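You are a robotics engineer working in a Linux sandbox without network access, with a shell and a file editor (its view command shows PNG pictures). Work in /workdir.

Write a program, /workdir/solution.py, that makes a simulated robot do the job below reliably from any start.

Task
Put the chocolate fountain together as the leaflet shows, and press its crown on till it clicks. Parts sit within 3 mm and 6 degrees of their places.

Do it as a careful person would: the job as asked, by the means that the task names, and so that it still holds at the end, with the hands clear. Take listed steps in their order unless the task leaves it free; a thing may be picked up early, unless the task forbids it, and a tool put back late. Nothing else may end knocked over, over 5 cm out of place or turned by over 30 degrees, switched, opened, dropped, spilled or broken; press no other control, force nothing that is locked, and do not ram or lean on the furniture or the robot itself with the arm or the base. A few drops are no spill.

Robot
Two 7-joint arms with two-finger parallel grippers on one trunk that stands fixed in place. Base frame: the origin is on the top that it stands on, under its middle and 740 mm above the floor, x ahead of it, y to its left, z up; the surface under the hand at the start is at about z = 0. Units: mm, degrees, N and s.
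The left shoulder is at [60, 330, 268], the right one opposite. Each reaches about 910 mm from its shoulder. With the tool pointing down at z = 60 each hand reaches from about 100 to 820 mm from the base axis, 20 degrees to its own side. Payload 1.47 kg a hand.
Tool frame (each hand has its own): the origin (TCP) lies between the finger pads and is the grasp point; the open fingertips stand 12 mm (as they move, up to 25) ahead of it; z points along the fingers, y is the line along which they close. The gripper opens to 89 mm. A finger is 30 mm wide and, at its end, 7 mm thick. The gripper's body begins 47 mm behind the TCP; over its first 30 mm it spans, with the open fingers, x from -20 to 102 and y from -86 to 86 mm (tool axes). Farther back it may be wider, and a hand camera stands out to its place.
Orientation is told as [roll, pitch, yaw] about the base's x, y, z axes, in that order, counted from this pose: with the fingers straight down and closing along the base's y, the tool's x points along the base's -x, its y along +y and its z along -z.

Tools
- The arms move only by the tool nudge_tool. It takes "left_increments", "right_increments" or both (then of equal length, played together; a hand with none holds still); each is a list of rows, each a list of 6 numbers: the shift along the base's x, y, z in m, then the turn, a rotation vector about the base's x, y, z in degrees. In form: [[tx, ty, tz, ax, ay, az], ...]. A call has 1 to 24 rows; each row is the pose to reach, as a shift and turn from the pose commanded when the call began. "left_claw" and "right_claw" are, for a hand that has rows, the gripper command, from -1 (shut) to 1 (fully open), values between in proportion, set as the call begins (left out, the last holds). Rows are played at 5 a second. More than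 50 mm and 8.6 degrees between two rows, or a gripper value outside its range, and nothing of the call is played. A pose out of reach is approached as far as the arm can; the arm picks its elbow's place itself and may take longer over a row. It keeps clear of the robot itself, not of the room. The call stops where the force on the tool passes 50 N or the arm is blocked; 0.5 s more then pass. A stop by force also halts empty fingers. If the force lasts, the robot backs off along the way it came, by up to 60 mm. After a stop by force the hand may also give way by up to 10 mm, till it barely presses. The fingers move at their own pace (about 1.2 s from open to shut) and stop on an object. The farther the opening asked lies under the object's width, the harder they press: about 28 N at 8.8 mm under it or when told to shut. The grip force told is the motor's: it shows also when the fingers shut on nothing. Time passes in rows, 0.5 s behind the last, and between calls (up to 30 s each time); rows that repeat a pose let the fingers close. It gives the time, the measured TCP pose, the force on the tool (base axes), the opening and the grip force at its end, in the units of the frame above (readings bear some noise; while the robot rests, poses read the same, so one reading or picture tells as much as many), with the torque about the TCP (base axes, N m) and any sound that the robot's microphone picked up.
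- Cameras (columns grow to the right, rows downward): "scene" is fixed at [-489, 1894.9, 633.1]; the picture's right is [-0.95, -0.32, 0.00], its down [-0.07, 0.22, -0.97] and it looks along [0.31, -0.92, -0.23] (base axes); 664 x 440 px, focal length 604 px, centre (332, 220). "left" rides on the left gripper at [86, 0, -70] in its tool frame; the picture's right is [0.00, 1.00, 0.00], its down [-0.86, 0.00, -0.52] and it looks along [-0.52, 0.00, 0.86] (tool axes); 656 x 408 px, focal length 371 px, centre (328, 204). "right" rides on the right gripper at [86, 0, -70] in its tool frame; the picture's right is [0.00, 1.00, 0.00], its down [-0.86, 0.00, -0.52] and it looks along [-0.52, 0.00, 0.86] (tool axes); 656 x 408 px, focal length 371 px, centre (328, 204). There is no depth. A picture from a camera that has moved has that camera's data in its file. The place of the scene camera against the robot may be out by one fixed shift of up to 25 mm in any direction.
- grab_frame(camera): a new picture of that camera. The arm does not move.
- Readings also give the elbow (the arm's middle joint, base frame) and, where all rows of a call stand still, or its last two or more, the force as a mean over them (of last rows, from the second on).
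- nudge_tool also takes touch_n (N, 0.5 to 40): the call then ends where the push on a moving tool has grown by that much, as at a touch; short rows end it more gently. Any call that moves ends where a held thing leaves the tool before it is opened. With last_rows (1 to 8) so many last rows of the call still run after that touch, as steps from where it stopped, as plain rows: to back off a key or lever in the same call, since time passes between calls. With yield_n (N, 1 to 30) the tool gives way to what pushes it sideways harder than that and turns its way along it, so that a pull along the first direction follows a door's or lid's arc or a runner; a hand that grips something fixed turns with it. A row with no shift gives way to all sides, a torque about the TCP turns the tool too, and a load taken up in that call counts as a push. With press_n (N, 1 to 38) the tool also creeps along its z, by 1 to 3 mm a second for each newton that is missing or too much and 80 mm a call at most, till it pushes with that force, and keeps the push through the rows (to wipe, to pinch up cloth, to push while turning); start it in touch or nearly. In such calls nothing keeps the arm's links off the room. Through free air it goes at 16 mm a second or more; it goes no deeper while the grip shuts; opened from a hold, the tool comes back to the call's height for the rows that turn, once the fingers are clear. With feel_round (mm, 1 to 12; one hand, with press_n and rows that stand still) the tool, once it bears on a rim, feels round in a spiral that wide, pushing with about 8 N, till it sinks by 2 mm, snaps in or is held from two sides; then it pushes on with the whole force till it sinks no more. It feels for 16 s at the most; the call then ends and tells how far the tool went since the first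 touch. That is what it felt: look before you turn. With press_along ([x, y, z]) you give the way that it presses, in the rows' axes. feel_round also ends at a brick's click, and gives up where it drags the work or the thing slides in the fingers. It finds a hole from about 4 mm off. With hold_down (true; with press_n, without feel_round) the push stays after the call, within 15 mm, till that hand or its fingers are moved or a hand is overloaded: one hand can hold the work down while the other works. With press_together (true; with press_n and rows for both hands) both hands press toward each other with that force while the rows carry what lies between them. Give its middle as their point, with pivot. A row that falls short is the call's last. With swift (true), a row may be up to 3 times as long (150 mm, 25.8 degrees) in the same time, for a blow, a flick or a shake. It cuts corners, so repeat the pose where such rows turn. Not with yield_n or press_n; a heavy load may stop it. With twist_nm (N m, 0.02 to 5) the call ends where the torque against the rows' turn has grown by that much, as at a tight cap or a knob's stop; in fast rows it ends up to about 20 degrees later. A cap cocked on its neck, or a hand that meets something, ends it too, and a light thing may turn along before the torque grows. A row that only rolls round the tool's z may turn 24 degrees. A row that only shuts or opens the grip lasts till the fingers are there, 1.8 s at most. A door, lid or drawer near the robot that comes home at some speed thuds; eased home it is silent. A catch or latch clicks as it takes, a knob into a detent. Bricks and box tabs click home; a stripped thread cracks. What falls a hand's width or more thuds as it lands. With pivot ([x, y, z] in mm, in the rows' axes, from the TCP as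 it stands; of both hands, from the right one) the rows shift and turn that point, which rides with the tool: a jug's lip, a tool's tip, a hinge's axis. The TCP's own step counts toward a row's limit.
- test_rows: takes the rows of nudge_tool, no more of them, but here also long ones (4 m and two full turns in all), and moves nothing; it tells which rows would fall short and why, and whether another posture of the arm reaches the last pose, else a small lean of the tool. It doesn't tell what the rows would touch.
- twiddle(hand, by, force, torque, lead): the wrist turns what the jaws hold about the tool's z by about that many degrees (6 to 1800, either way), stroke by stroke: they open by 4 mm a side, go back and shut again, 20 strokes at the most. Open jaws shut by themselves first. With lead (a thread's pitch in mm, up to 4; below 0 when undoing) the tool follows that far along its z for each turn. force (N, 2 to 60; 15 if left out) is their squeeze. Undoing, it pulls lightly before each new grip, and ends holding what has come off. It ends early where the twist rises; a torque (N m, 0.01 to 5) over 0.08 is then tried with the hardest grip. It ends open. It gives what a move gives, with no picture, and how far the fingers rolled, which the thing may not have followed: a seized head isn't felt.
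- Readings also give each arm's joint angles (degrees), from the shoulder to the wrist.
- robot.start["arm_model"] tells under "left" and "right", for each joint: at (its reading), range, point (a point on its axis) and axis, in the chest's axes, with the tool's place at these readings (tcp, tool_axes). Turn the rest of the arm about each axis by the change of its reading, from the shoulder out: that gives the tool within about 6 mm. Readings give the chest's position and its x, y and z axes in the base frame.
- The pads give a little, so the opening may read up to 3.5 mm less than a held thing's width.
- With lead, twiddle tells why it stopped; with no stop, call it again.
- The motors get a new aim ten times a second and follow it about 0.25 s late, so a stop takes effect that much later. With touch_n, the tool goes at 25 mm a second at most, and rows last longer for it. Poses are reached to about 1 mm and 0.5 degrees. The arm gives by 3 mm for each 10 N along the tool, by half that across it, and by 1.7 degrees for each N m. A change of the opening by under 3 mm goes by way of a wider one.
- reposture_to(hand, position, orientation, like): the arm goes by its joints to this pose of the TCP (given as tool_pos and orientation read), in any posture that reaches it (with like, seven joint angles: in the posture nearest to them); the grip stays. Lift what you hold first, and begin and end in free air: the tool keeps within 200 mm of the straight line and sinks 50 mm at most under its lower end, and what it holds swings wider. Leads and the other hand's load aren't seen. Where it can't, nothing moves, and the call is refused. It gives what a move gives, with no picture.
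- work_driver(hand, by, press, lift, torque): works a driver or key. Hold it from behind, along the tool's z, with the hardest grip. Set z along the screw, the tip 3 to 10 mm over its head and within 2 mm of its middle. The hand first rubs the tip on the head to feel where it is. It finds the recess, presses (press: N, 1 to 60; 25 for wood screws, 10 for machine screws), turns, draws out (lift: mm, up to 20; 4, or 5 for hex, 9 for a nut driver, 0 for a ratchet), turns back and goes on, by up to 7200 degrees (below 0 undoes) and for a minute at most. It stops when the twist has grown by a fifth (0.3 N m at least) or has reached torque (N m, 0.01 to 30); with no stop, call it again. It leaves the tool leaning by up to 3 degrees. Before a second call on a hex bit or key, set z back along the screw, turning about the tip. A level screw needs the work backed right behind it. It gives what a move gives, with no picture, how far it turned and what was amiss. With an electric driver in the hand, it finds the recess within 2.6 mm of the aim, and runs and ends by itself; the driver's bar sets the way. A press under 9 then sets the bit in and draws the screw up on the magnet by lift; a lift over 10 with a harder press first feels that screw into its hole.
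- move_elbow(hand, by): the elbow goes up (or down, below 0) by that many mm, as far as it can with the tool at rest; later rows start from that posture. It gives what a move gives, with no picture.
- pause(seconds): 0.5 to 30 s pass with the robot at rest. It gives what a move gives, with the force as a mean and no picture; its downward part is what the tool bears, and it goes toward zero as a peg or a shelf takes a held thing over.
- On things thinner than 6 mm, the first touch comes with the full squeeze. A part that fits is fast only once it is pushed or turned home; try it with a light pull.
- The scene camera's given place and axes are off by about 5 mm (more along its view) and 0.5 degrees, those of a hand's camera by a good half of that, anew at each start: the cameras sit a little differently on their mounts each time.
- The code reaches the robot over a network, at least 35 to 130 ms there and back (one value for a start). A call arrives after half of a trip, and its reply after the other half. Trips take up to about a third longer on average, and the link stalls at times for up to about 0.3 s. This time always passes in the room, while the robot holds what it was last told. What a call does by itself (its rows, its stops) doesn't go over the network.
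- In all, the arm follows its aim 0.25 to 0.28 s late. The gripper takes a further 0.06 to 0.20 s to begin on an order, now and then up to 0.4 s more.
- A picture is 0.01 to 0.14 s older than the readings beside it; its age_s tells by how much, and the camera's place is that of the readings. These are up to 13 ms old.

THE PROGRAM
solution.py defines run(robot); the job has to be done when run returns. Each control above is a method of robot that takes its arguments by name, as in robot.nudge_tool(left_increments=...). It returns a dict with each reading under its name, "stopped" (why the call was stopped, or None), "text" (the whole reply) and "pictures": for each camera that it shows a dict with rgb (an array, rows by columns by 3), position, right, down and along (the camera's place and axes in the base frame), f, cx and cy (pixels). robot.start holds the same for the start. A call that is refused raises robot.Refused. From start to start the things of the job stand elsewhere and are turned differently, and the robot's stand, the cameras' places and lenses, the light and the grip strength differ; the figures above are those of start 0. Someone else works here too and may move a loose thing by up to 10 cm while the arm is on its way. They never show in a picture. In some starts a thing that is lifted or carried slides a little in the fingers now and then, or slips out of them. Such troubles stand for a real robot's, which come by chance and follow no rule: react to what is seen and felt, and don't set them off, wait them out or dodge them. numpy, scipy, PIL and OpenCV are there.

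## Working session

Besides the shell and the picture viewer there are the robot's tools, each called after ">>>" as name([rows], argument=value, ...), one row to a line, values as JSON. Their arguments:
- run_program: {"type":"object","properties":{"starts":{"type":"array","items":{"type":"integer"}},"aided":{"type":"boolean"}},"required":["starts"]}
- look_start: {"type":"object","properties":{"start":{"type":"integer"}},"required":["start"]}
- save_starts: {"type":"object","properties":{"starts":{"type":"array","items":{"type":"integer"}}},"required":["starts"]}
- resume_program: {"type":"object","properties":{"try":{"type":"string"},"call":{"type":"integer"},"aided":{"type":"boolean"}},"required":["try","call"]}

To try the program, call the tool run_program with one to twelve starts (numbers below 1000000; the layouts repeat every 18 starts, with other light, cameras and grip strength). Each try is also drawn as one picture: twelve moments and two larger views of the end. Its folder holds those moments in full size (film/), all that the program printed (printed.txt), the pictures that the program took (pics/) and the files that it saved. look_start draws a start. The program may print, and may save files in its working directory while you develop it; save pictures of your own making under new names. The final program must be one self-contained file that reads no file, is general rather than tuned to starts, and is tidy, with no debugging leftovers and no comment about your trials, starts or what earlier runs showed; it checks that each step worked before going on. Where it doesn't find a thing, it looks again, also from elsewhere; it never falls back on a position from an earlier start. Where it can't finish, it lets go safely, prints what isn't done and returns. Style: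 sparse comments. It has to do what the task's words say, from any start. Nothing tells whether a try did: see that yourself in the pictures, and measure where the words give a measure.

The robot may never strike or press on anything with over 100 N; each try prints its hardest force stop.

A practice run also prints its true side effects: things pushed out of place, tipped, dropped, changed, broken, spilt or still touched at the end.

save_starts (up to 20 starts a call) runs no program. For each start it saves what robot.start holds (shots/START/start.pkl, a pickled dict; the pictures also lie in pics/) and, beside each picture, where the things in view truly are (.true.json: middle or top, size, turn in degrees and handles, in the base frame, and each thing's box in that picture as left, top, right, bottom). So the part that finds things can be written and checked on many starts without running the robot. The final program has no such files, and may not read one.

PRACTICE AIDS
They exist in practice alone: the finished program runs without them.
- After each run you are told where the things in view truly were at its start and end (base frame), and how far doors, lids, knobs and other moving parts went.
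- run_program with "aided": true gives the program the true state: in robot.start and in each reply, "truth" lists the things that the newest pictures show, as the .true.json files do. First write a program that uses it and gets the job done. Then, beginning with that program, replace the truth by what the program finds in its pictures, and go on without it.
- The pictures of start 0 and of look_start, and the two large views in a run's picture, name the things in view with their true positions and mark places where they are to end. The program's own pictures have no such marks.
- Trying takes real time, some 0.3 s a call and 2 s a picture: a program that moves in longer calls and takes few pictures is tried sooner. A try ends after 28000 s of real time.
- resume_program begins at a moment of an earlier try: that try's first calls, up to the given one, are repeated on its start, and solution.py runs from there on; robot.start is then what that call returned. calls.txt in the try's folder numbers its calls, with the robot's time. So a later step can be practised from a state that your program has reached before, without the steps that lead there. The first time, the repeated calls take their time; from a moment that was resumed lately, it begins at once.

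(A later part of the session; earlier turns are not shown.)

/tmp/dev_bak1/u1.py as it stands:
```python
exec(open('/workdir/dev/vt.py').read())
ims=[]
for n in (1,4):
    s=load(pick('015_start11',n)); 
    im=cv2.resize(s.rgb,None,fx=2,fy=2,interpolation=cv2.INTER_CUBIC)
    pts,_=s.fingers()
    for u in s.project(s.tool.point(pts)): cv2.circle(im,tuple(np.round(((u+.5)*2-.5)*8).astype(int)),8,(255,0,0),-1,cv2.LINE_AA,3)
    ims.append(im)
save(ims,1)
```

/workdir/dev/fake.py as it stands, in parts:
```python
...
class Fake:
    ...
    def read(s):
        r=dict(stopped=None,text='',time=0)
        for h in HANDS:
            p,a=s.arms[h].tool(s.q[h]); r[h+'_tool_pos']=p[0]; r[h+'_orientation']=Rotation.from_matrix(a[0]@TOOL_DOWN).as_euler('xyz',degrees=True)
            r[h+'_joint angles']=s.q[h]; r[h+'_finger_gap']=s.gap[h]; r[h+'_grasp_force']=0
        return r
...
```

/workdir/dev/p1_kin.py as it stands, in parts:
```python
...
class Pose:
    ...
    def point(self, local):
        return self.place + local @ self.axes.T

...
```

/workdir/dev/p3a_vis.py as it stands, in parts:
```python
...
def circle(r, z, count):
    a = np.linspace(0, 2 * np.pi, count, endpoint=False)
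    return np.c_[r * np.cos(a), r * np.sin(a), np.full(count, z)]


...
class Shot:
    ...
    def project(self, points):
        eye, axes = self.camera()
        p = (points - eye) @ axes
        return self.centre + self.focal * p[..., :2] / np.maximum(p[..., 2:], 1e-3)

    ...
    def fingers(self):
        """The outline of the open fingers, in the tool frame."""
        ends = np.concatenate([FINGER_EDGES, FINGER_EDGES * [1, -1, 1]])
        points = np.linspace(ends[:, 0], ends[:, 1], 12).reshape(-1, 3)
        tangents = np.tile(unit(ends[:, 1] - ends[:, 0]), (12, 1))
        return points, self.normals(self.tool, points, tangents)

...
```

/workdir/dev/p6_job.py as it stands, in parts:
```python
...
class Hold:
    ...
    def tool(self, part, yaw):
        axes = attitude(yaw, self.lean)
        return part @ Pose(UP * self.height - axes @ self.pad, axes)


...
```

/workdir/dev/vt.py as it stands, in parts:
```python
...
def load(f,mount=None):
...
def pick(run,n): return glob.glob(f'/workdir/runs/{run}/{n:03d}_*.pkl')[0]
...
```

>>> run_program(starts=[122,123,124,125,126,127,128,129,130,131], aided=true)

```text
start 122: the program ran to its end; ended at 463 s after 276 calls; force stops 0; side effects: none; picture: runs/024_start122/film.png
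truly, at the start (base frame, mm): fountain base middle [346.0, -26.0, 45.0], turned -113.0 degrees; fountain basin middle [385.0, 240.0, 23.0], turned 90.0 degrees; auger middle [253.0, 160.0, 81.0], turned 90.0 degrees; fountain column middle [164.0, 247.0, 73.0], turned -178.0 degrees; large tier middle [403.0, -270.0, 23.0], turned 90.0 degrees; medium tier middle [277.0, -367.0, 23.0], turned 90.0 degrees; small tier middle [139.0, -65.0, 19.0], turned 41.0 degrees; fountain crown middle [455.0, -485.0, 14.0], turned -96.0 degrees; fountain leaflet middle [599.0, 18.0, 133.0], turned -89.0 degrees; basin tray middle [345.0, 235.0, 12.0], turned -90.0 degrees; tier tray middle [345.0, -315.0, 6.0], turned -90.0 degrees; orange t-shirt middle [618.0, -453.0, 36.0]; green t-shirt middle [611.0, 367.0, 32.0]
truly, at the end (base frame, mm): fountain base middle [346.0, -26.0, 45.0], turned -113.0 degrees; fountain basin middle [346.0, -26.0, 75.0], turned 135.0 degrees; auger middle [345.0, -26.0, 147.0], turned 69.0 degrees; fountain column middle [346.0, -26.0, 133.0], turned -114.0 degrees; large tier middle [346.0, -26.0, 109.0], turned 124.0 degrees; medium tier middle [345.0, -26.0, 141.0], turned -180.0 degrees; small tier middle [345.0, -26.0, 171.0], turned 64.0 degrees; fountain crown middle [346.0, -26.0, 210.0], turned -80.0 degrees; tier tray middle [345.0, -315.0, 6.0], turned -90.0 degrees; orange t-shirt middle [618.0, -453.0, 36.0]; fountain leaflet middle [599.0, 18.0, 133.0], turned -89.0 degrees
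Trying again: the basin slipped out of the fingers.
Trying again: the small tier slipped out of the fingers.
Trying again: the small tier has moved.
The fountain is assembled and its crown has clicked.

start 123: the program ran to its end; ended at 361 s after 210 calls; force stops 0; side effects: none; picture: runs/024_start123/film.png
truly, at the start (base frame, mm): fountain base middle [403.0, 120.0, 45.0], turned 173.0 degrees; fountain basin middle [350.0, 402.0, 23.0], turned 87.0 degrees; auger middle [215.0, 329.0, 81.0], turned 87.0 degrees; fountain column middle [200.0, 403.0, 77.0], turned 173.0 degrees; large tier middle [403.0, -120.0, 23.0], turned 90.0 degrees; medium tier middle [277.0, -217.0, 23.0], turned 90.0 degrees; small tier middle [128.0, 37.0, 19.0], turned 95.0 degrees; fountain crown middle [95.0, -165.0, 14.0], turned -119.0 degrees; fountain leaflet middle [615.0, 101.0, 133.0], turned -90.0 degrees; tier tray middle [345.0, -165.0, 6.0], turned -90.0 degrees; basin tray middle [310.0, 399.0, 12.0], turned -93.0 degrees
truly, at the end (base frame, mm): fountain base middle [403.0, 120.0, 45.0], turned 173.0 degrees; fountain basin middle [403.0, 120.0, 75.0], turned 27.0 degrees; auger middle [403.0, 120.0, 147.0], turned 83.0 degrees; fountain column middle [403.0, 121.0, 133.0], turned -173.0 degrees; large tier middle [402.0, 121.0, 109.0], turned 135.0 degrees; medium tier middle [402.0, 121.0, 141.0], turned 179.0 degrees; small tier middle [403.0, 121.0, 171.0], turned 20.0 degrees; fountain crown middle [403.0, 121.0, 210.0], turned -75.0 degrees; fountain leaflet middle [615.0, 101.0, 133.0], turned -90.0 degrees
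The fountain is assembled and its crown has clicked.

start 124: the program ran to its end; ended at 369 s after 224 calls; force stops 0; side effects: none; picture: runs/024_start124/film.png
truly, at the start (base frame, mm): fountain base middle [265.0, 37.0, 45.0], turned 98.0 degrees; fountain basin middle [355.0, 289.0, 23.0], turned 95.0 degrees; auger middle [231.0, 197.0, 81.0], turned 95.0 degrees; fountain column middle [402.0, -15.0, 73.0], turned 71.0 degrees; large tier middle [403.0, -220.0, 23.0], turned 90.0 degrees; medium tier middle [277.0, -317.0, 23.0], turned 90.0 degrees; small tier middle [265.0, -195.0, 23.0], turned 90.0 degrees; fountain crown middle [427.0, -425.0, 14.0], turned 177.0 degrees; tier tray middle [345.0, -265.0, 6.0], turned -90.0 degrees; fountain leaflet middle [595.0, 10.0, 133.0], turned -90.0 degrees; orange t-shirt middle [618.0, -403.0, 36.0]; basin tray middle [316.0, 280.0, 12.0], turned -85.0 degrees
truly, at the end (base frame, mm): fountain base middle [265.0, 37.0, 45.0], turned 98.0 degrees; fountain basin middle [265.0, 37.0, 75.0], turned 91.0 degrees; auger middle [265.0, 38.0, 147.0], turned 10.0 degrees; fountain column middle [266.0, 37.0, 133.0], turned 87.0 degrees; large tier middle [266.0, 36.0, 109.0], turned 121.0 degrees; medium tier middle [266.0, 36.0, 141.0], turned -179.0 degrees; small tier middle [266.0, 37.0, 171.0], turned 153.0 degrees; fountain crown middle [266.0, 37.0, 210.0], turned -168.0 degrees; basin tray middle [316.0, 280.0, 12.0], turned -85.0 degrees; green t-shirt middle [611.0, 417.0, 32.0]; tier tray middle [345.0, -265.0, 6.0], turned -90.0 degrees
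The fountain is assembled and its crown has clicked.

start 125: the program ran to its end; ended at 343 s after 202 calls; force stops 0; side effects: none; picture: runs/024_start125/film.png
truly, at the start (base frame, mm): fountain base middle [334.0, -55.0, 45.0], turned 51.0 degrees; fountain basin middle [380.0, 219.0, 23.0], turned 90.0 degrees; auger middle [249.0, 138.0, 81.0], turned 90.0 degrees; fountain column middle [290.0, 393.0, 73.0], turned 94.0 degrees; large tier middle [403.0, -270.0, 23.0], turned 90.0 degrees; medium tier middle [277.0, -367.0, 23.0], turned 90.0 degrees; small tier middle [265.0, -245.0, 23.0], turned 90.0 degrees; fountain crown middle [339.0, -472.0, 14.0], turned 86.0 degrees; tier tray middle [345.0, -315.0, 6.0], turned -90.0 degrees; orange t-shirt middle [618.0, -453.0, 36.0]; fountain leaflet middle [613.0, -53.0, 133.0], turned -91.0 degrees; basin tray middle [340.0, 213.0, 12.0], turned -90.0 degrees
truly, at the end (base frame, mm): fountain base middle [334.0, -55.0, 45.0], turned 51.0 degrees; fountain basin middle [335.0, -55.0, 75.0], turned 2.0 degrees; auger middle [335.0, -55.0, 147.0], turned 53.0 degrees; fountain column middle [335.0, -55.0, 133.0], turned -13.0 degrees; large tier middle [336.0, -54.0, 109.0], turned 135.0 degrees; medium tier middle [336.0, -55.0, 141.0], turned 165.0 degrees; small tier middle [335.0, -54.0, 171.0], turned 180.0 degrees; fountain crown middle [335.0, -55.0, 210.0], turned 131.0 degrees; green t-shirt middle [612.0, 367.0, 32.0]; basin tray middle [340.0, 213.0, 12.0], turned -90.0 degrees; tier tray middle [345.0, -315.0, 6.0], turned -90.0 degrees; fountain leaflet middle [613.0, -53.0, 133.0], turned -91.0 degrees
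The fountain is assembled and its crown has clicked.

start 126: the program ran to its end; ended at 392 s after 233 calls; force stops 0; side effects: none; picture: runs/024_start126/film.png
truly, at the start (base frame, mm): fountain base middle [275.0, -73.0, 45.0], turned -136.0 degrees; fountain basin middle [385.0, 190.0, 23.0], turned 90.0 degrees; auger middle [253.0, 110.0, 81.0], turned 90.0 degrees; large tier middle [403.0, -320.0, 23.0], turned 90.0 degrees; medium tier middle [277.0, -417.0, 23.0], turned 90.0 degrees; small tier middle [76.0, -130.0, 19.0], turned 7.0 degrees; fountain crown middle [248.0, -533.0, 14.0], turned 54.0 degrees; orange t-shirt middle [618.0, -503.0, 36.0]; fountain leaflet middle [610.0, -97.0, 133.0], turned -88.0 degrees; basin tray middle [345.0, 185.0, 12.0], turned -90.0 degrees; tier tray middle [345.0, -365.0, 6.0], turned -90.0 degrees; green t-shirt middle [612.0, 317.0, 32.0]
truly, at the end (base frame, mm): fountain base middle [275.0, -73.0, 45.0], turned -136.0 degrees; fountain basin middle [276.0, -73.0, 75.0], turned 71.0 degrees; auger middle [276.0, -73.0, 147.0], turned 45.0 degrees; fountain column middle [277.0, -73.0, 133.0], turned -64.0 degrees; large tier middle [277.0, -73.0, 109.0], turned 147.0 degrees; medium tier middle [277.0, -73.0, 141.0], turned 153.0 degrees; small tier middle [276.0, -72.0, 171.0], turned 49.0 degrees; fountain crown middle [277.0, -73.0, 210.0], turned 101.0 degrees; tier tray middle [345.0, -365.0, 6.0], turned -90.0 degrees; orange t-shirt middle [618.0, -503.0, 36.0]; green t-shirt middle [612.0, 317.0, 32.0]; basin tray middle [345.0, 185.0, 12.0], turned -90.0 degrees; fountain leaflet middle [610.0, -97.0, 133.0], turned -88.0 degrees
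The fountain is assembled and its crown has clicked.

start 127: the program ran to its end; ended at 366 s after 235 calls; force stops 0; side effects: none; picture: runs/024_start127/film.png
truly, at the start (base frame, mm): fountain base middle [311.0, 64.0, 45.0], turned 15.0 degrees; fountain basin middle [355.0, 315.0, 23.0], turned 88.0 degrees; auger middle [221.0, 240.0, 81.0], turned 88.0 degrees; fountain column middle [232.0, 498.0, 73.0], turned -15.0 degrees; large tier middle [403.0, -170.0, 23.0], turned 90.0 degrees; medium tier middle [277.0, -267.0, 23.0], turned 90.0 degrees; small tier middle [265.0, -145.0, 23.0], turned 90.0 degrees; fountain crown middle [409.0, -405.0, 14.0], turned 65.0 degrees; basin tray middle [315.0, 312.0, 12.0], turned -92.0 degrees; tier tray middle [345.0, -215.0, 6.0], turned -90.0 degrees; fountain leaflet middle [603.0, 85.0, 133.0], turned -92.0 degrees
truly, at the end (base frame, mm): fountain base middle [311.0, 64.0, 45.0], turned 15.0 degrees; fountain basin middle [356.0, 315.0, 23.0], turned -46.0 degrees; auger middle [221.0, 240.0, 81.0], turned 88.0 degrees; fountain column middle [232.0, 498.0, 73.0], turned -15.0 degrees; large tier middle [403.0, -170.0, 23.0], turned 90.0 degrees; medium tier middle [277.0, -267.0, 23.0], turned 90.0 degrees; small tier middle [265.0, -145.0, 23.0], turned 90.0 degrees; fountain crown middle [409.0, -405.0, 14.0], turned 65.0 degrees; basin tray middle [315.0, 312.0, 12.0], turned -92.0 degrees; green t-shirt middle [612.0, 467.0, 32.0]; fountain leaflet middle [603.0, 85.0, 133.0], turned -92.0 degrees; tier tray middle [345.0, -215.0, 6.0], turned -90.0 degrees
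Trying again: the fountain is not seen where it was.
Trying again: the fountain has moved.
Trying again: the fountain has moved.
Trying again: the fountain has moved.
Trying again: the fountain is not seen where it was.
Trying again: the fountain has moved.
Trying again: the fountain has moved.
Trying again: the fountain has moved.
Trying again: the fountain is not seen where it was.
Trying again: the fountain has moved.
Trying again: the fountain has moved.
Trying again: the fountain has moved.
Not done, since too many attempts failed. Not fitted: basin, auger, column, large tier, medium tier, small tier, crown.

start 128: the program ran to its end; ended at 363 s after 210 calls; force stops 0; side effects: none; picture: runs/024_start128/film.png
truly, at the start (base frame, mm): fountain base middle [237.0, 11.0, 45.0], turned 8.0 degrees; fountain basin middle [354.0, 283.0, 23.0], turned 100.0 degrees; auger middle [237.0, 182.0, 81.0], turned 100.0 degrees; fountain column middle [178.0, 408.0, 73.0], turned 45.0 degrees; large tier middle [403.0, -220.0, 23.0], turned 90.0 degrees; medium tier middle [277.0, -317.0, 23.0], turned 90.0 degrees; small tier middle [265.0, -195.0, 23.0], turned 90.0 degrees; fountain crown middle [379.0, -345.0, 18.0], turned 49.0 degrees; tier tray middle [345.0, -265.0, 6.0], turned -90.0 degrees; fountain leaflet middle [611.0, 40.0, 133.0], turned -88.0 degrees; basin tray middle [316.0, 271.0, 12.0], turned -80.0 degrees; orange t-shirt middle [618.0, -403.0, 36.0]
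truly, at the end (base frame, mm): fountain base middle [237.0, 11.0, 45.0], turned 8.0 degrees; fountain basin middle [238.0, 10.0, 75.0], turned 116.0 degrees; auger middle [238.0, 11.0, 147.0], turned 100.0 degrees; fountain column middle [237.0, 10.0, 133.0], turned 15.0 degrees; large tier middle [237.0, 11.0, 109.0], turned 106.0 degrees; medium tier middle [238.0, 11.0, 141.0], turned -180.0 degrees; small tier middle [237.0, 11.0, 171.0], turned 135.0 degrees; fountain crown middle [237.0, 10.0, 210.0], turned 94.0 degrees; tier tray middle [345.0, -265.0, 6.0], turned -90.0 degrees
The fountain is assembled and its crown has clicked.

start 129: the program ran to its end; ended at 338 s after 204 calls; force stops 0; side effects: none; picture: runs/024_start129/film.png
truly, at the start (base frame, mm): fountain base middle [340.0, 16.0, 45.0], turned 21.0 degrees; fountain basin middle [375.0, 272.0, 23.0], turned -85.0 degrees; auger middle [253.0, 210.0, 81.0], turned 90.0 degrees; large tier middle [403.0, -220.0, 23.0], turned 90.0 degrees; medium tier middle [277.0, -317.0, 23.0], turned 90.0 degrees; small tier middle [265.0, -195.0, 23.0], turned 90.0 degrees; fountain crown middle [336.0, -461.0, 14.0], turned -164.0 degrees; tier tray middle [345.0, -265.0, 6.0], turned -90.0 degrees; fountain leaflet middle [603.0, -55.0, 133.0], turned -89.0 degrees; orange t-shirt middle [618.0, -403.0, 36.0]; basin tray middle [345.0, 285.0, 12.0], turned -90.0 degrees
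truly, at the end (base frame, mm): fountain base middle [340.0, 16.0, 45.0], turned 21.0 degrees; fountain basin middle [340.0, 16.0, 75.0], turned -160.0 degrees; auger middle [339.0, 17.0, 147.0], turned 112.0 degrees; fountain column middle [340.0, 17.0, 133.0], turned 96.0 degrees; large tier middle [340.0, 16.0, 109.0], turned 120.0 degrees; medium tier middle [340.0, 16.0, 141.0], turned 180.0 degrees; small tier middle [340.0, 17.0, 171.0], turned 150.0 degrees; fountain crown middle [340.0, 17.0, 210.0], turned -89.0 degrees; basin tray middle [345.0, 285.0, 12.0], turned -90.0 degrees; green t-shirt middle [611.0, 417.0, 32.0]; tier tray middle [345.0, -265.0, 6.0], turned -90.0 degrees; fountain leaflet middle [603.0, -55.0, 133.0], turned -89.0 degrees
The fountain is assembled and its crown has clicked.

start 130: the program ran to its end; ended at 544 s after 286 calls; force stops 0; side effects: none; picture: runs/024_start130/film.png
truly, at the start (base frame, mm): fountain base middle [250.0, -50.0, 45.0], turned -36.0 degrees; fountain basin middle [358.0, 292.0, 23.0], turned -71.0 degrees; auger middle [253.0, 160.0, 81.0], turned 90.0 degrees; fountain column middle [116.0, 233.0, 73.0], turned 68.0 degrees; large tier middle [418.0, -272.0, 23.0], turned -87.0 degrees; medium tier middle [277.0, -367.0, 23.0], turned 90.0 degrees; small tier middle [45.0, -124.0, 19.0], turned -133.0 degrees; fountain crown middle [276.0, -213.0, 18.0], turned -16.0 degrees; tier tray middle [345.0, -315.0, 6.0], turned -90.0 degrees; fountain leaflet middle [609.0, -10.0, 133.0], turned -94.0 degrees; orange t-shirt middle [618.0, -453.0, 36.0]; basin tray middle [345.0, 235.0, 12.0], turned -90.0 degrees
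truly, at the end (base frame, mm): fountain base middle [250.0, -50.0, 45.0], turned -36.0 degrees; fountain basin middle [250.0, -51.0, 75.0], turned -100.0 degrees; auger middle [250.0, -50.0, 147.0], turned 55.0 degrees; fountain column middle [251.0, -51.0, 133.0], turned 152.0 degrees; large tier middle [251.0, -51.0, 109.0], turned -102.0 degrees; medium tier middle [251.0, -51.0, 141.0], turned 146.0 degrees; small tier middle [250.0, -51.0, 171.0], turned -87.0 degrees; fountain crown middle [251.0, -51.0, 210.0], turned 73.0 degrees; basin tray middle [344.0, 236.0, 12.0], turned -90.0 degrees; green t-shirt middle [611.0, 367.0, 32.0]; tier tray middle [345.0, -315.0, 6.0], turned -90.0 degrees
Trying again: the basin slipped out of the fingers.
Trying again: the column slipped out of the fingers.
Trying again: the medium tier slipped out of the fingers.
The fountain is assembled and its crown has clicked.

start 131: the program ran to its end; ended at 377 s after 231 calls; force stops 0; side effects: none; picture: runs/024_start131/film.png
truly, at the start (base frame, mm): fountain base middle [264.0, -106.0, 45.0], turned 61.0 degrees; fountain basin middle [364.0, 181.0, 23.0], turned 88.0 degrees; auger middle [230.0, 104.0, 81.0], turned 88.0 degrees; fountain column middle [216.0, 193.0, 77.0], turned 161.0 degrees; large tier middle [403.0, -320.0, 23.0], turned 90.0 degrees; medium tier middle [277.0, -417.0, 23.0], turned 90.0 degrees; small tier middle [265.0, -295.0, 23.0], turned 90.0 degrees; fountain crown middle [345.0, -572.0, 14.0], turned 164.0 degrees; fountain leaflet middle [609.0, -89.0, 133.0], turned -87.0 degrees; tier tray middle [345.0, -365.0, 6.0], turned -90.0 degrees; orange t-shirt middle [618.0, -503.0, 36.0]; basin tray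 middle [324.0, 177.0, 12.0], turned -92.0 degrees; green t-shirt middle [611.0, 317.0, 32.0]
truly, at the end (base frame, mm): fountain base middle [264.0, -106.0, 45.0], turned 61.0 degrees; fountain basin middle [264.0, -107.0, 75.0], turned 0.0 degrees; auger middle [264.0, -107.0, 147.0], turned 63.0 degrees; fountain column middle [264.0, -107.0, 133.0], turned 70.0 degrees; large tier middle [263.0, -107.0, 109.0], turned 135.0 degrees; medium tier middle [264.0, -107.0, 141.0], turned 150.0 degrees; small tier middle [264.0, -107.0, 171.0], turned 152.0 degrees; fountain crown middle [264.0, -107.0, 210.0], turned 179.0 degrees; tier tray middle [345.0, -365.0, 6.0], turned -90.0 degrees; orange t-shirt middle [618.0, -503.0, 36.0]; basin tray middle [324.0, 177.0, 12.0], turned -92.0 degrees; fountain leaflet middle [609.0, -89.0, 133.0], turned -87.0 degrees
Trying again: the basin slipped out of the fingers.
The fountain is assembled and its crown has clicked.
```

```bash
cd /workdir; head -75 runs/024_start127/log.txt | cut -c1-200; grep -h "^ *mount" runs/024*/log.txt runs/023*/log.txt
```

```text
[0] survey()
  nud l [348.1, 179.6, 340.1] [0.0, 0.0, 0.0] F [0.7, -0.2, 0.3] gap 88.8     
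  nud r [376.8, -106.6, 349.1] [-0.2, 0.0, 0.0] F [0.7, 0.3, -1.2] gap 88.8     
  rep r [470.7, -115.1, 443.1] [15.1, 21.0, -70.1] F [0.2, 0.8, 1.0] gap 88.8 [16, -14, 1, 103, 22, 77, -92]    
  rep r [267.9, -348.3, 335.6] [-0.3, 31.1, -150.3] F [-0.8, -0.8, -0.3] gap 88.8 [-32, -75, -3, 155, 25, 86, -62]    
  rep l [259.5, 135.9, 335.4] [0.0, 30.9, 75.1] F [-0.7, -0.6, -0.8] gap 88.8 [23, -48, -3, 144, 29, 82, -87]    
  rep l [264.4, 359.8, 335.8] [-0.2, 31.0, 164.9] F [0.8, 0.1, 0.4] gap 88.8 [-41, -82, 2, 157, 27, 86, -53]    
  rep r [259.4, -145.4, 335.3] [-0.1, 30.8, -74.8] F [-0.1, 0.6, 0.4] gap 88.8 [2, -49, 9, 142, 37, 91, -99]    
  [14] candidates(.,basin)
    = 6.3:basin[353.7, 316.3, 4.5]t0.5! true [355.0, 315.0, 23.0]
  [14] candidates(.,base)
    = 5.1:base[310.4, 65.1, 0.0]t0.0! true [311.0, 64.0, 45.0]
  [14] candidates(.,large tier)
    = 4.5:large tier[395.7, -171.8, -0.7]t0.7 1.0:large tier[215.1, 533.5, 2.9]t0.2 0.7:large tier[531.7, -17.4, 3.8]t0.2 true [403.0, -170.0, 23.0]
  [14] candidates(.,medium tier)
    = 5.6:medium tier[269.0, -269.0, 1.2]t0.8! 1.6:medium tier[397.9, -169.7, -0.0]t0.4 1.1:medium tier[216.7, 530.2, 3.0]t0.1 0.9:medium tier[222.6, 513.3, 2.8]t0.0 true [277.0, -267.0, 23.0]
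  [14] candidates(.,small tier)
    = 5.1:small tier[265.3, -153.3, 3.9]t0.6! 1.1:small tier[543.9, -17.7, 1.3]t0.1 true [265.0, -145.0, 23.0]
  mount [[-0.33, 0.12, 11.03, -1.11, -0.12, 0.19], [-0.85, 0.01, 1.58, -0.17, 0.13, 0.38]]
  [14] hunt(large tier,.)
    [14] candidates(.,large tier,False)
      = 5.1:large tier[396.5, -171.5, 2.3]t0.6! 1.1:large tier[215.5, 533.4, -0.1]t0.0 0.7:large tier[532.5, -18.4, 0.3]t0.1 true [403.0, -170.0, 23.0]
  [14] hunt(column,.)
    [14] candidates(.,column,False)
      = 4.5:column[231.4, 499.2, -0.4]t0.3 3.2:column[225.9, 514.1, 0.0]t0.3 2.4:column[237.6, 485.9, 3.1]t0.6 2.3:column[217.7, 532.9, -0.1]t0.4 true [232.0, 498.0, 73.0]
    [14] confirm(column[231.4, 499.2, -0.4]t0.3,False)
      rep l [293.1, 499.3, 282.6] [0.2, 5.0, -179.8] F [-0.2, -0.3, -0.8] gap 88.8 [-40, -42, 1, 144, 4, 74, -40]    
      [33] candidates(.,column,False)
        = 7.3:column[231.9, 498.1, -0.2]t0.0 2.9:column[211.8, 497.3, 0.2]t1.1 1.4:column[256.2, 500.8, 1.5]t0.9 1.1:column[193.0, 161.2, -0.1]t0.2 true [232.0, 498.0, 73.0]
      ~confirm #5 column[231.7, 498.0, -1.0]t0.2 share 0.69 n 236 err [-0.5  0.  -1. ] tilt 0 yaw -15.0
      ~confirm #5 column[231.6, 498.1, -1.5]t0.2 share 0.69 n 236 err [-0.8  0.  -1.5] tilt 0 yaw -15.0
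      ~confirm #5 column[211.5, 497.2, -1.6]t1.8 share 0.43 n 223 err [-22.8  -0.5  -1.6] tilt 0 yaw -15.0
      ~confirm #5 column[247.5, 498.9, 3.7]t0.7 share 0.35 n 240 err [14.9  0.2  3.7] tilt 0 yaw -15.0
      rep l [261.6, 551.1, 282.0] [0.0, 5.1, -119.9] F [-0.2, 0.7, 0.1] gap 88.8 [-75, -44, 21, 143, 15, 74, -2]    
      ~confirm #6 column[232.2, 497.8, 0.7]t0.1 share 0.68 n 474 err [ 0.3 -0.1  0.7] tilt 0 yaw -15.0
      ~confirm #6 column[232.2, 497.9, 0.8]t0.1 share 0.68 n 474 err [ 0.3 -0.1  0.8] tilt 0 yaw -15.0
      ~confirm #6 column[211.6, 497.3, -1.2]t1.9 share 0.26 n 456 err [-22.7  -0.4  -1.2] tilt 0 yaw -15.0
      ~confirm #6 column[241.4, 500.5, 2.8]t0.9 share 0.26 n 474 err [10.4  1.8  2.8] tilt 0 yaw -15.0
      = column[232.2, 497.9, 0.8]t0.1
  [37] hunt(auger,.)
    [37] candidates(.,auger,False)
      = 4.9:auger[220.2, 240.1, 8.2]t0.1 0.4:auger[535.6, -16.4, 8.2]t0.3 true [221.0, 240.0, 81.0]
    [37] confirm(auger[220.2, 240.1, 8.2]t0.1,False)
      rep l [278.6, 224.2, 291.4] [0.0, 5.1, 165.2] F [-0.4, 0.8, -0.2] gap 88.8 [3, -56, 15, 148, 13, 82, -4]    
      [46] candidates(.,auger,False)
        = 4.3:auger[221.4, 239.1, 10.0]t0.3 true [221.0, 240.0, 81.0]
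      ~confirm #7 auger[220.2, 239.4, 8.2]t0.3 share 0.59 n 135 err [-0.6 -0.4  0.2] tilt 0 yaw 88.0
      ~confirm #7 auger[221.4, 239.0, 11.9]t0.6 share 0.59 n 138 err [ 1.2 -0.8  3.9] tilt 0 yaw 88.0
      rep l [237.8, 180.0, 295.1] [0.0, 5.0, 105.0] F [0.6, 0.2, 0.3] gap 88.8 [34, -54, 2, 148, 5, 82, -40]    
      ~confirm #8 auger[220.8, 239.4, 8.7]t0.1 share 0.56 n 273 err [-0.  -0.5  0.7] tilt 0 yaw 88.0
      ~confirm #8 auger[220.6, 239.5, 8.5]t0.2 share 0.58 n 270 err [-0.2 -0.4  0.5] tilt 0 yaw 88.0
      = auger[220.6, 239.5, 8.5]t0.2
    (hunt cpu 9.5)
  [50] hunt(crown,.)
    [50] candidates(.,crown,False)
      = 3.1:crown[401.3, -405.6, 2.7]t0.0 1.3:crown[547.0, -18.0, 4.4]t0.1 0.4:crown[569.3, -381.7, 4.0]t0.0 0.3:crown[553.6, 530.1, 1.0]t0.0 true [409.0, -405.0, 14.0]
    [50] confirm(crown[401.3, -405.6, 2.7]t0.0,False)
      rep r [401.4, -345.2, 226.6] [-0.3, 5.1, -90.0] F [0.7, -1.0, 0.0] gap 88.8 [-10, -24, 4, 141, 7, 65, -100]    
      [54] candidates(.,crown,False)
        = 4.3:crown[408.1, -410.1, 0.0]t0.3! true [409.0, -405.0, 14.0]
      ~confirm #9 crown[408.1, -409.8, 0.6]t0.3 share 0.71 n 76 err [-0.9 -4.8  0.6] tilt 0 yaw 65.0
      ~confirm #9 crown[408.0, -409.6, 0.9]t0.6 share 0.72 n 76 err [-0.9 -4.7  0.9] tilt 0 yaw 65.0
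      rep r [460.6, -378.8, 224.8] [-0.1, 5.2, -150.1] F [0.3, 0.1, -0.5] gap 88.8 [-48, -19, 36, 134, 17, 59, -51]    
      ~confirm #10 crown[407.6, -405.8, 5.9]t0.2 share 0.61 n 154 err [-1.4 -0.9  5.9] tilt 0 yaw 65.0
      ~confirm #10 crown[407.4, -406.0, 5.2]t0.4 share 0.58 n 154 err [-1.5 -1.1  5.2] tilt 0 yaw 65.0
      = crown[407.6, -405.8, 5.9]t0.2
[57] add(basin)
  [57] inspect()
    rep l [314.8, 46.6, 268.0] [0.3, 14.4, 104.9] F [-0.6, -0.7, 0.0] gap 88.8 [58, -29, -12, 141, 1, 55, -29]    
    [60] watch(left,base)
      ~watch #11 base[310.0, 64.1, 0.0]t0.0 share 0.67 n 261 err [-1.   0.1  0. ] tilt 0 yaw 15.0
      ~watch #12 base[309.8, 64.2, 0.0]t0.0 share 0.66 n 260 err [-1.2  0.2  0. ] tilt 0 yaw 15.0
    rep l [314.5, 81.9, 268.2] [0.0, 15.1, -105.0] F [-0.3, -0.2, -0.9] gap 88.8 [-17, -35, 56, 126, 14, 80, 105]    
    [64] watch(left,base)
      ~watch #13 base[310.5, 63.5, 0.0]t0.0 share 0.63 n 258 err [-0.5 -0.5  0. ] tilt 0 yaw 15.0
  mount [[3.14, -0.5, -1.6, -0.17, 0.15, 0.03], [-2.9, -4.1, 0.01, 0.07, 0.01, 0.21]]
  mount [[-1.2, -3.07, 3.86, -0.16, 0.21, -0.25], [-0.51, 2.02, 0.44, 0.08, 0.35, 0.04]]
  mount [[-0.05, -2.7, 2.91, -0.15, 0.35, 0.04], [0.94, 2.56, 3.53, -0.36, -0.04, -0.19]]
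  mount [[1.24, -0.79, 0.27, 0.3, -0.2, -0.03], [-2.62, -2.57, 0.7, 0.15, -0.23, 0.23]]
  mount [[4.1, -0.7, -0.07, -0.24, 0.27, -0.06], [1.75, -0.58, 4.1, -0.4, 0.36, -0.09]]
  mount [[-0.33, 0.12, 11.03, -1.11, -0.12, 0.19], [-0.85, 0.01, 1.58, -0.17, 0.13, 0.38]]
  mount [[0.98, -0.68, -4.12, 0.05, 0.29, -0.12], [-3.47, -0.26, -5.14, -0.03, -0.26, -0.13]]
  mount [[1.21, 2.18, -3.28, -0.13, 0.01, -0.12], [1.38, -0.96, -2.46, -0.07, 0.14, 0.06]]
  mount [[0.47, -1.53, -0.88, -0.09, 0.32, -0.18], [0.11, 0.99, 3.3, -0.48, -0.07, -0.18]]
  mount [[-0.53, -0.39, 2.46, -0.13, 0.04, 0.08], [0.9, -1.21, 3.96, -0.17, 0.01, -0.16]]
  mount [[3.54, 0.12, -0.47, 0.19, 0.37, -0.16], [2.59, -1.32, 6.9, -0.0, -0.05, 0.04]]
  mount [[-1.2, 1.46, 2.29, -0.9, -0.36, 0.19], [-2.59, 1.88, -0.16, -0.43, -0.35, -0.12]]
  mount [[-0.53, 2.56, 0.11, -0.3, 0.27, 0.04], [0.23, -1.13, 6.69, -0.44, 0.12, 0.0]]
  mount [[-1.79, -2.4, -3.16, -0.19, -0.02, -0.22], [2.37, 0.35, -5.77, 0.25, 0.05, -0.14]]
  mount [[1.97, 1.79, -3.77, 0.22, 0.03, 0.02], [-0.9, -0.7, 1.57, -0.65, 0.26, 0.23]]
  mount [[0.6, -2.95, 0.81, 0.09, 0.18, -0.27], [-2.28, -1.22, 4.16, -0.01, 0.06, -0.03]]
```

```bash
cd /workdir; sed -n 76,112p runs/024_start127/log.txt | cut -c1-170; cat dev/u1.py; ls runs/024_start127/*.pkl | head -30 | xargs -n1 basename | tr '\n' ' '; ls dev
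```

```text
      ~watch #14 base[310.3, 63.4, 0.0]t0.0 share 0.64 n 261 err [-0.7 -0.6  0. ] tilt 0 yaw 15.0
  [66] take(basin)
    [66] reach_for(basin)
      rep l [409.7, 92.3, 250.8] [-1.0, 12.2, -109.5] F [0.3, 0.5, -0.7] gap 88.8 [-35, -18, 68, 119, 6, 71, 100]    
      rep l [354.1, 315.7, 115.8] [0.2, 0.1, -135.2] F [0.8, 0.6, 0.1] gap 88.8 [-115, 51, 117, 157, -51, 63, 87]    
      nud l [354.0, 315.7, 115.6] [0.1, 0.1, -135.2] F [0.3, -0.3, -0.4] gap 52.0     
    [72] watch(left,basin)
      ~watch #15 basin[355.6, 315.7, 4.7]t0.8 share 0.78 n 277 err [0.4 0.8 0.2] tilt 0 yaw 88.0
      ~watch #16 basin[355.6, 315.7, 4.7]t0.8 share 0.77 n 277 err [0.4 0.8 0.2] tilt 0 yaw 88.0
    nud l [355.1, 316.0, 74.9] [0.0, 0.0, -135.1] F [-1.7, 0.8, 0.6] gap 52.0     
    [76] watch(left,basin)
      ~watch #17 basin[355.5, 315.3, 4.3]t0.2 share 0.83 n 349 err [ 0.4  0.3 -0.2] tilt 0 yaw 88.0
      ~watch #18 basin[355.4, 314.8, 4.1]t0.3 share 0.72 n 347 err [ 0.4 -0.3 -0.4] tilt 0 yaw 88.0
    ~take #18 basin[355.4, 315.3, 4.3]t0.2 share 0.79 n 625 err [ 0.4  0.3 -0.2] tilt 0 yaw 88.0
    nud l [355.1, 314.4, 33.9] [0.0, 0.0, -135.1] F [-0.4, 0.2, 0.7] gap 52.0     
    ~take #19 basin[354.1, 314.4, 3.0]t0.3 share 0.56 n 219 err [-0.9 -0.5 -1.5] tilt 0 yaw 88.0
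    nud l [355.1, 314.5, 33.9] [0.0, 0.0, -135.2] F [-0.3, 0.0, -1.2] gap 25.8     
    ~load #20 basin[355.5, 314.9, 4.4]t0.2 share 0.80 n 193 err [-0.5 -0.1 -0.1] tilt 0 yaw 88.0
    nud l [354.8, 315.0, 115.0] [0.0, 0.0, -135.1] F [-0.5, 0.0, -1.8] gap 25.8  foot [355.2 315.4  85.5]   
  [86] bring(left)
    [86] park(right,.,.)
      rep r [446.9, -216.7, 283.2] [-19.6, -10.7, 175.1] F [0.2, 0.1, 0.4] gap 88.8 [-50, -16, 48, 119, 32, 84, -4]    
      rep r [430.6, -145.0, 246.9] [0.0, -24.9, 119.9] F [-0.5, -0.4, 0.1] gap 88.8 [-47, -13, 57, 122, 35, 78, 57]    
    rep l [310.2, 63.8, 199.9] [0.0, 0.2, -165.2] F [0.4, -0.4, -1.3] gap 25.8 [-89, 24, 140, 140, -18, 60, 77] foot [310.9  63.9 170.4]   
  [92] insert(left)
    [92] aim(left)
      ~load #21 basin[311.0, 64.0, 170.4]t0.4 share 0.78 n 192 err [-0.2 -0.   0.9] tilt 0 yaw 58.0
      ~look_on #22 base[305.4, 76.9, 0.0]t0.0 share 0.48 n 179 err [-5.6 12.9  0. ] tilt 0 yaw 15.0
>> Trying again: the fountain is not seen where it was.
[92] recover()
  [95] back_off(left)
  [95] back_off(right)
[95] add(basin)
  [95] inspect()
    [95] park(left,.)
      rep l [380.7, 431.0, 270.1] [-0.2, -0.1, -135.0] F [0.3, 0.0, -1.4] gap 25.8 [-135, 45, 133, 134, -31, 82, 58] foot [381.1 431.5 240.6]   
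    rep r [325.4, 54.6, 268.5] [0.2, 15.0, 150.0] F [0.8, 1.0, 0.7] gap 88.8 [-28, -22, 81, 113, 7, 68, 80]    
exec(open('/workdir/dev/vt.py').read())
ims=[]
a=sys.argv[1:]
for r,n in zip(a[::2],a[1::2]):
    for k in n.split(','):
        s=load(pick(r,int(k))); im=s.rgb.copy(); cv2.putText(im,f'{r} #{k}',(5,15),0,.5,(255,255,0)); ims.append(im)
save(ims,2)
001_survey.pkl 002_survey.pkl 003_survey.pkl 004_survey.pkl 005_confirm.pkl 006_confirm.pkl 007_confirm.pkl 008_confirm.pkl 009_confirm.pkl 010_confirm.pkl 011_watch.pkl 012_watch.pkl 013_watch.pkl 014_watch.pkl 015_watch.pkl 016_watch.pkl 017_watch.pkl 018_watch.pkl 019_take.pkl 020_take.pkl 021_aim.pkl 022_look_on.pkl 023_watch.pkl 024_watch.pkl 025_watch.pkl 026_watch.pkl 027_watch.pkl 028_watch.pkl 029_watch.pkl 030_watch.pkl bak1
cal6.pkl
cal6b.pkl
crop.py
d1.py
d2.py
d3.py
e1.py
e2.py
e3.py
e4.py
fake.py
fk.sh
g1.py
gv.py
k1.py
k2.py
k3.py
lib0.py
mont.py
mounts.pkl
mounts2.pkl
mv.py
off.py
old_p5_job.txt
p1_kin.py
p2_plan.py
p3a_vis.py
p3b_find.py
p4_cell.py
p5_find.py
p6_job.py
sub.py
sum.py
t1.py
t10.py
t11.py
t12.py
t13.py
t14.py
t15.py
t16.py
t17.py
t18.py
t19.py
t2.py
t20.py
t21.py
t3.py
t4.py
t5.py
t6.py
t7.py
t8.py
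t9.py
u1.py
u2.py
u3.py
u4.py
vt.py
w1.py
w2.py
w3.py
w4.py
w5.py
w6.py
w7.py
x_aid.py
x_bot.py
x_drop.py
x_exp.py
x_log.py
x_res.py
```

```bash
cd /workdir; cat dev/vt.py; cat > dev/m1.py <<'E'
exec(open('/workdir/dev/vt.py').read())
r=sys.argv[1]; ns=[int(k) for k in sys.argv[2].split(',')]
ims=[]
for k in ns:
    s=load(pick(r,k)); S=3
    im=cv2.resize(s.rgb,None,fx=S,fy=S,interpolation=cv2.INTER_CUBIC)
    im=np.clip((im/255.)**0.55*255,0,255).astype('u1')
    p,n=s.fingers(); uv=s.project(s.tool.point(p))
    for u in uv: cv2.circle(im,tuple(((u+.5)*S).astype(int)),2,(255,0,0),-1)
    ims.append(im[170*S:380*S,110*S:545*S])
cv2.imwrite('/workdir/pics/v.png',np.vstack(ims)[...,::-1])
E
python dev/m1.py 024_start127 1,4
```

```text
import pickle,glob,sys,time
for _f in sorted(glob.glob('/workdir/dev/p[0-9]*.py')): exec(open(_f).read())
from PIL import Image
np.set_printoptions(precision=2,suppress=True,linewidth=200)
_START=pickle.load(open('/workdir/shots/0/start.pkl','rb'))
class _R:
    def __init__(s): s.start=_START
def load(f,mount=None):
    d=pickle.load(open(f,'rb')); r=_R(); c=Cell(r); c.reading=d['read']; h=d['cam']
    c.mounts[h]=d['mount'] if mount is None else mount
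    r.grab_frame=lambda camera:{'pictures':{camera:d}}
    s=c.look(h); s.d=d; s.cell=c; s.hand=h; s.file=f
    s.things={n:Pose(p,a,n) for n,p,a in d['things']}
    s.truth={n:Pose(np.array(t['centre'])-UP*SHAPES[n].height/2,None,n) for n in SHAPES for k,t in d['truth'].items() if n in k and 'tray' not in k}
    s.raw={n:t for n in SHAPES for k,t in d['truth'].items() if n in k and 'tray' not in k}
    return s
def pick(run,n): return glob.glob(f'/workdir/runs/{run}/{n:03d}_*.pkl')[0]
def draw(s,parts,k=2,others=(),gain=1.0):
    im=cv2.resize((255*(s.rgb/255.)**gain).astype('u1'),None,fx=k,fy=k,interpolation=cv2.INTER_CUBIC)
    for p,col in parts:
        pts,_=s.outline(p,others)
        for u in s.project(p.point(pts)): cv2.circle(im,tuple(np.round(((u+.5)*k-.5)*8).astype(int)),8,col,-1,cv2.LINE_AA,3)
    return im
def save(ims,cols,name='/workdir/pics/v.png'):
    ims=list(ims); 
    while len(ims)%cols: ims.append(ims[0]*0)
    Image.fromarray(np.vstack([np.hstack(ims[i:i+cols]) for i in range(0,len(ims),cols)])).save(name)
```

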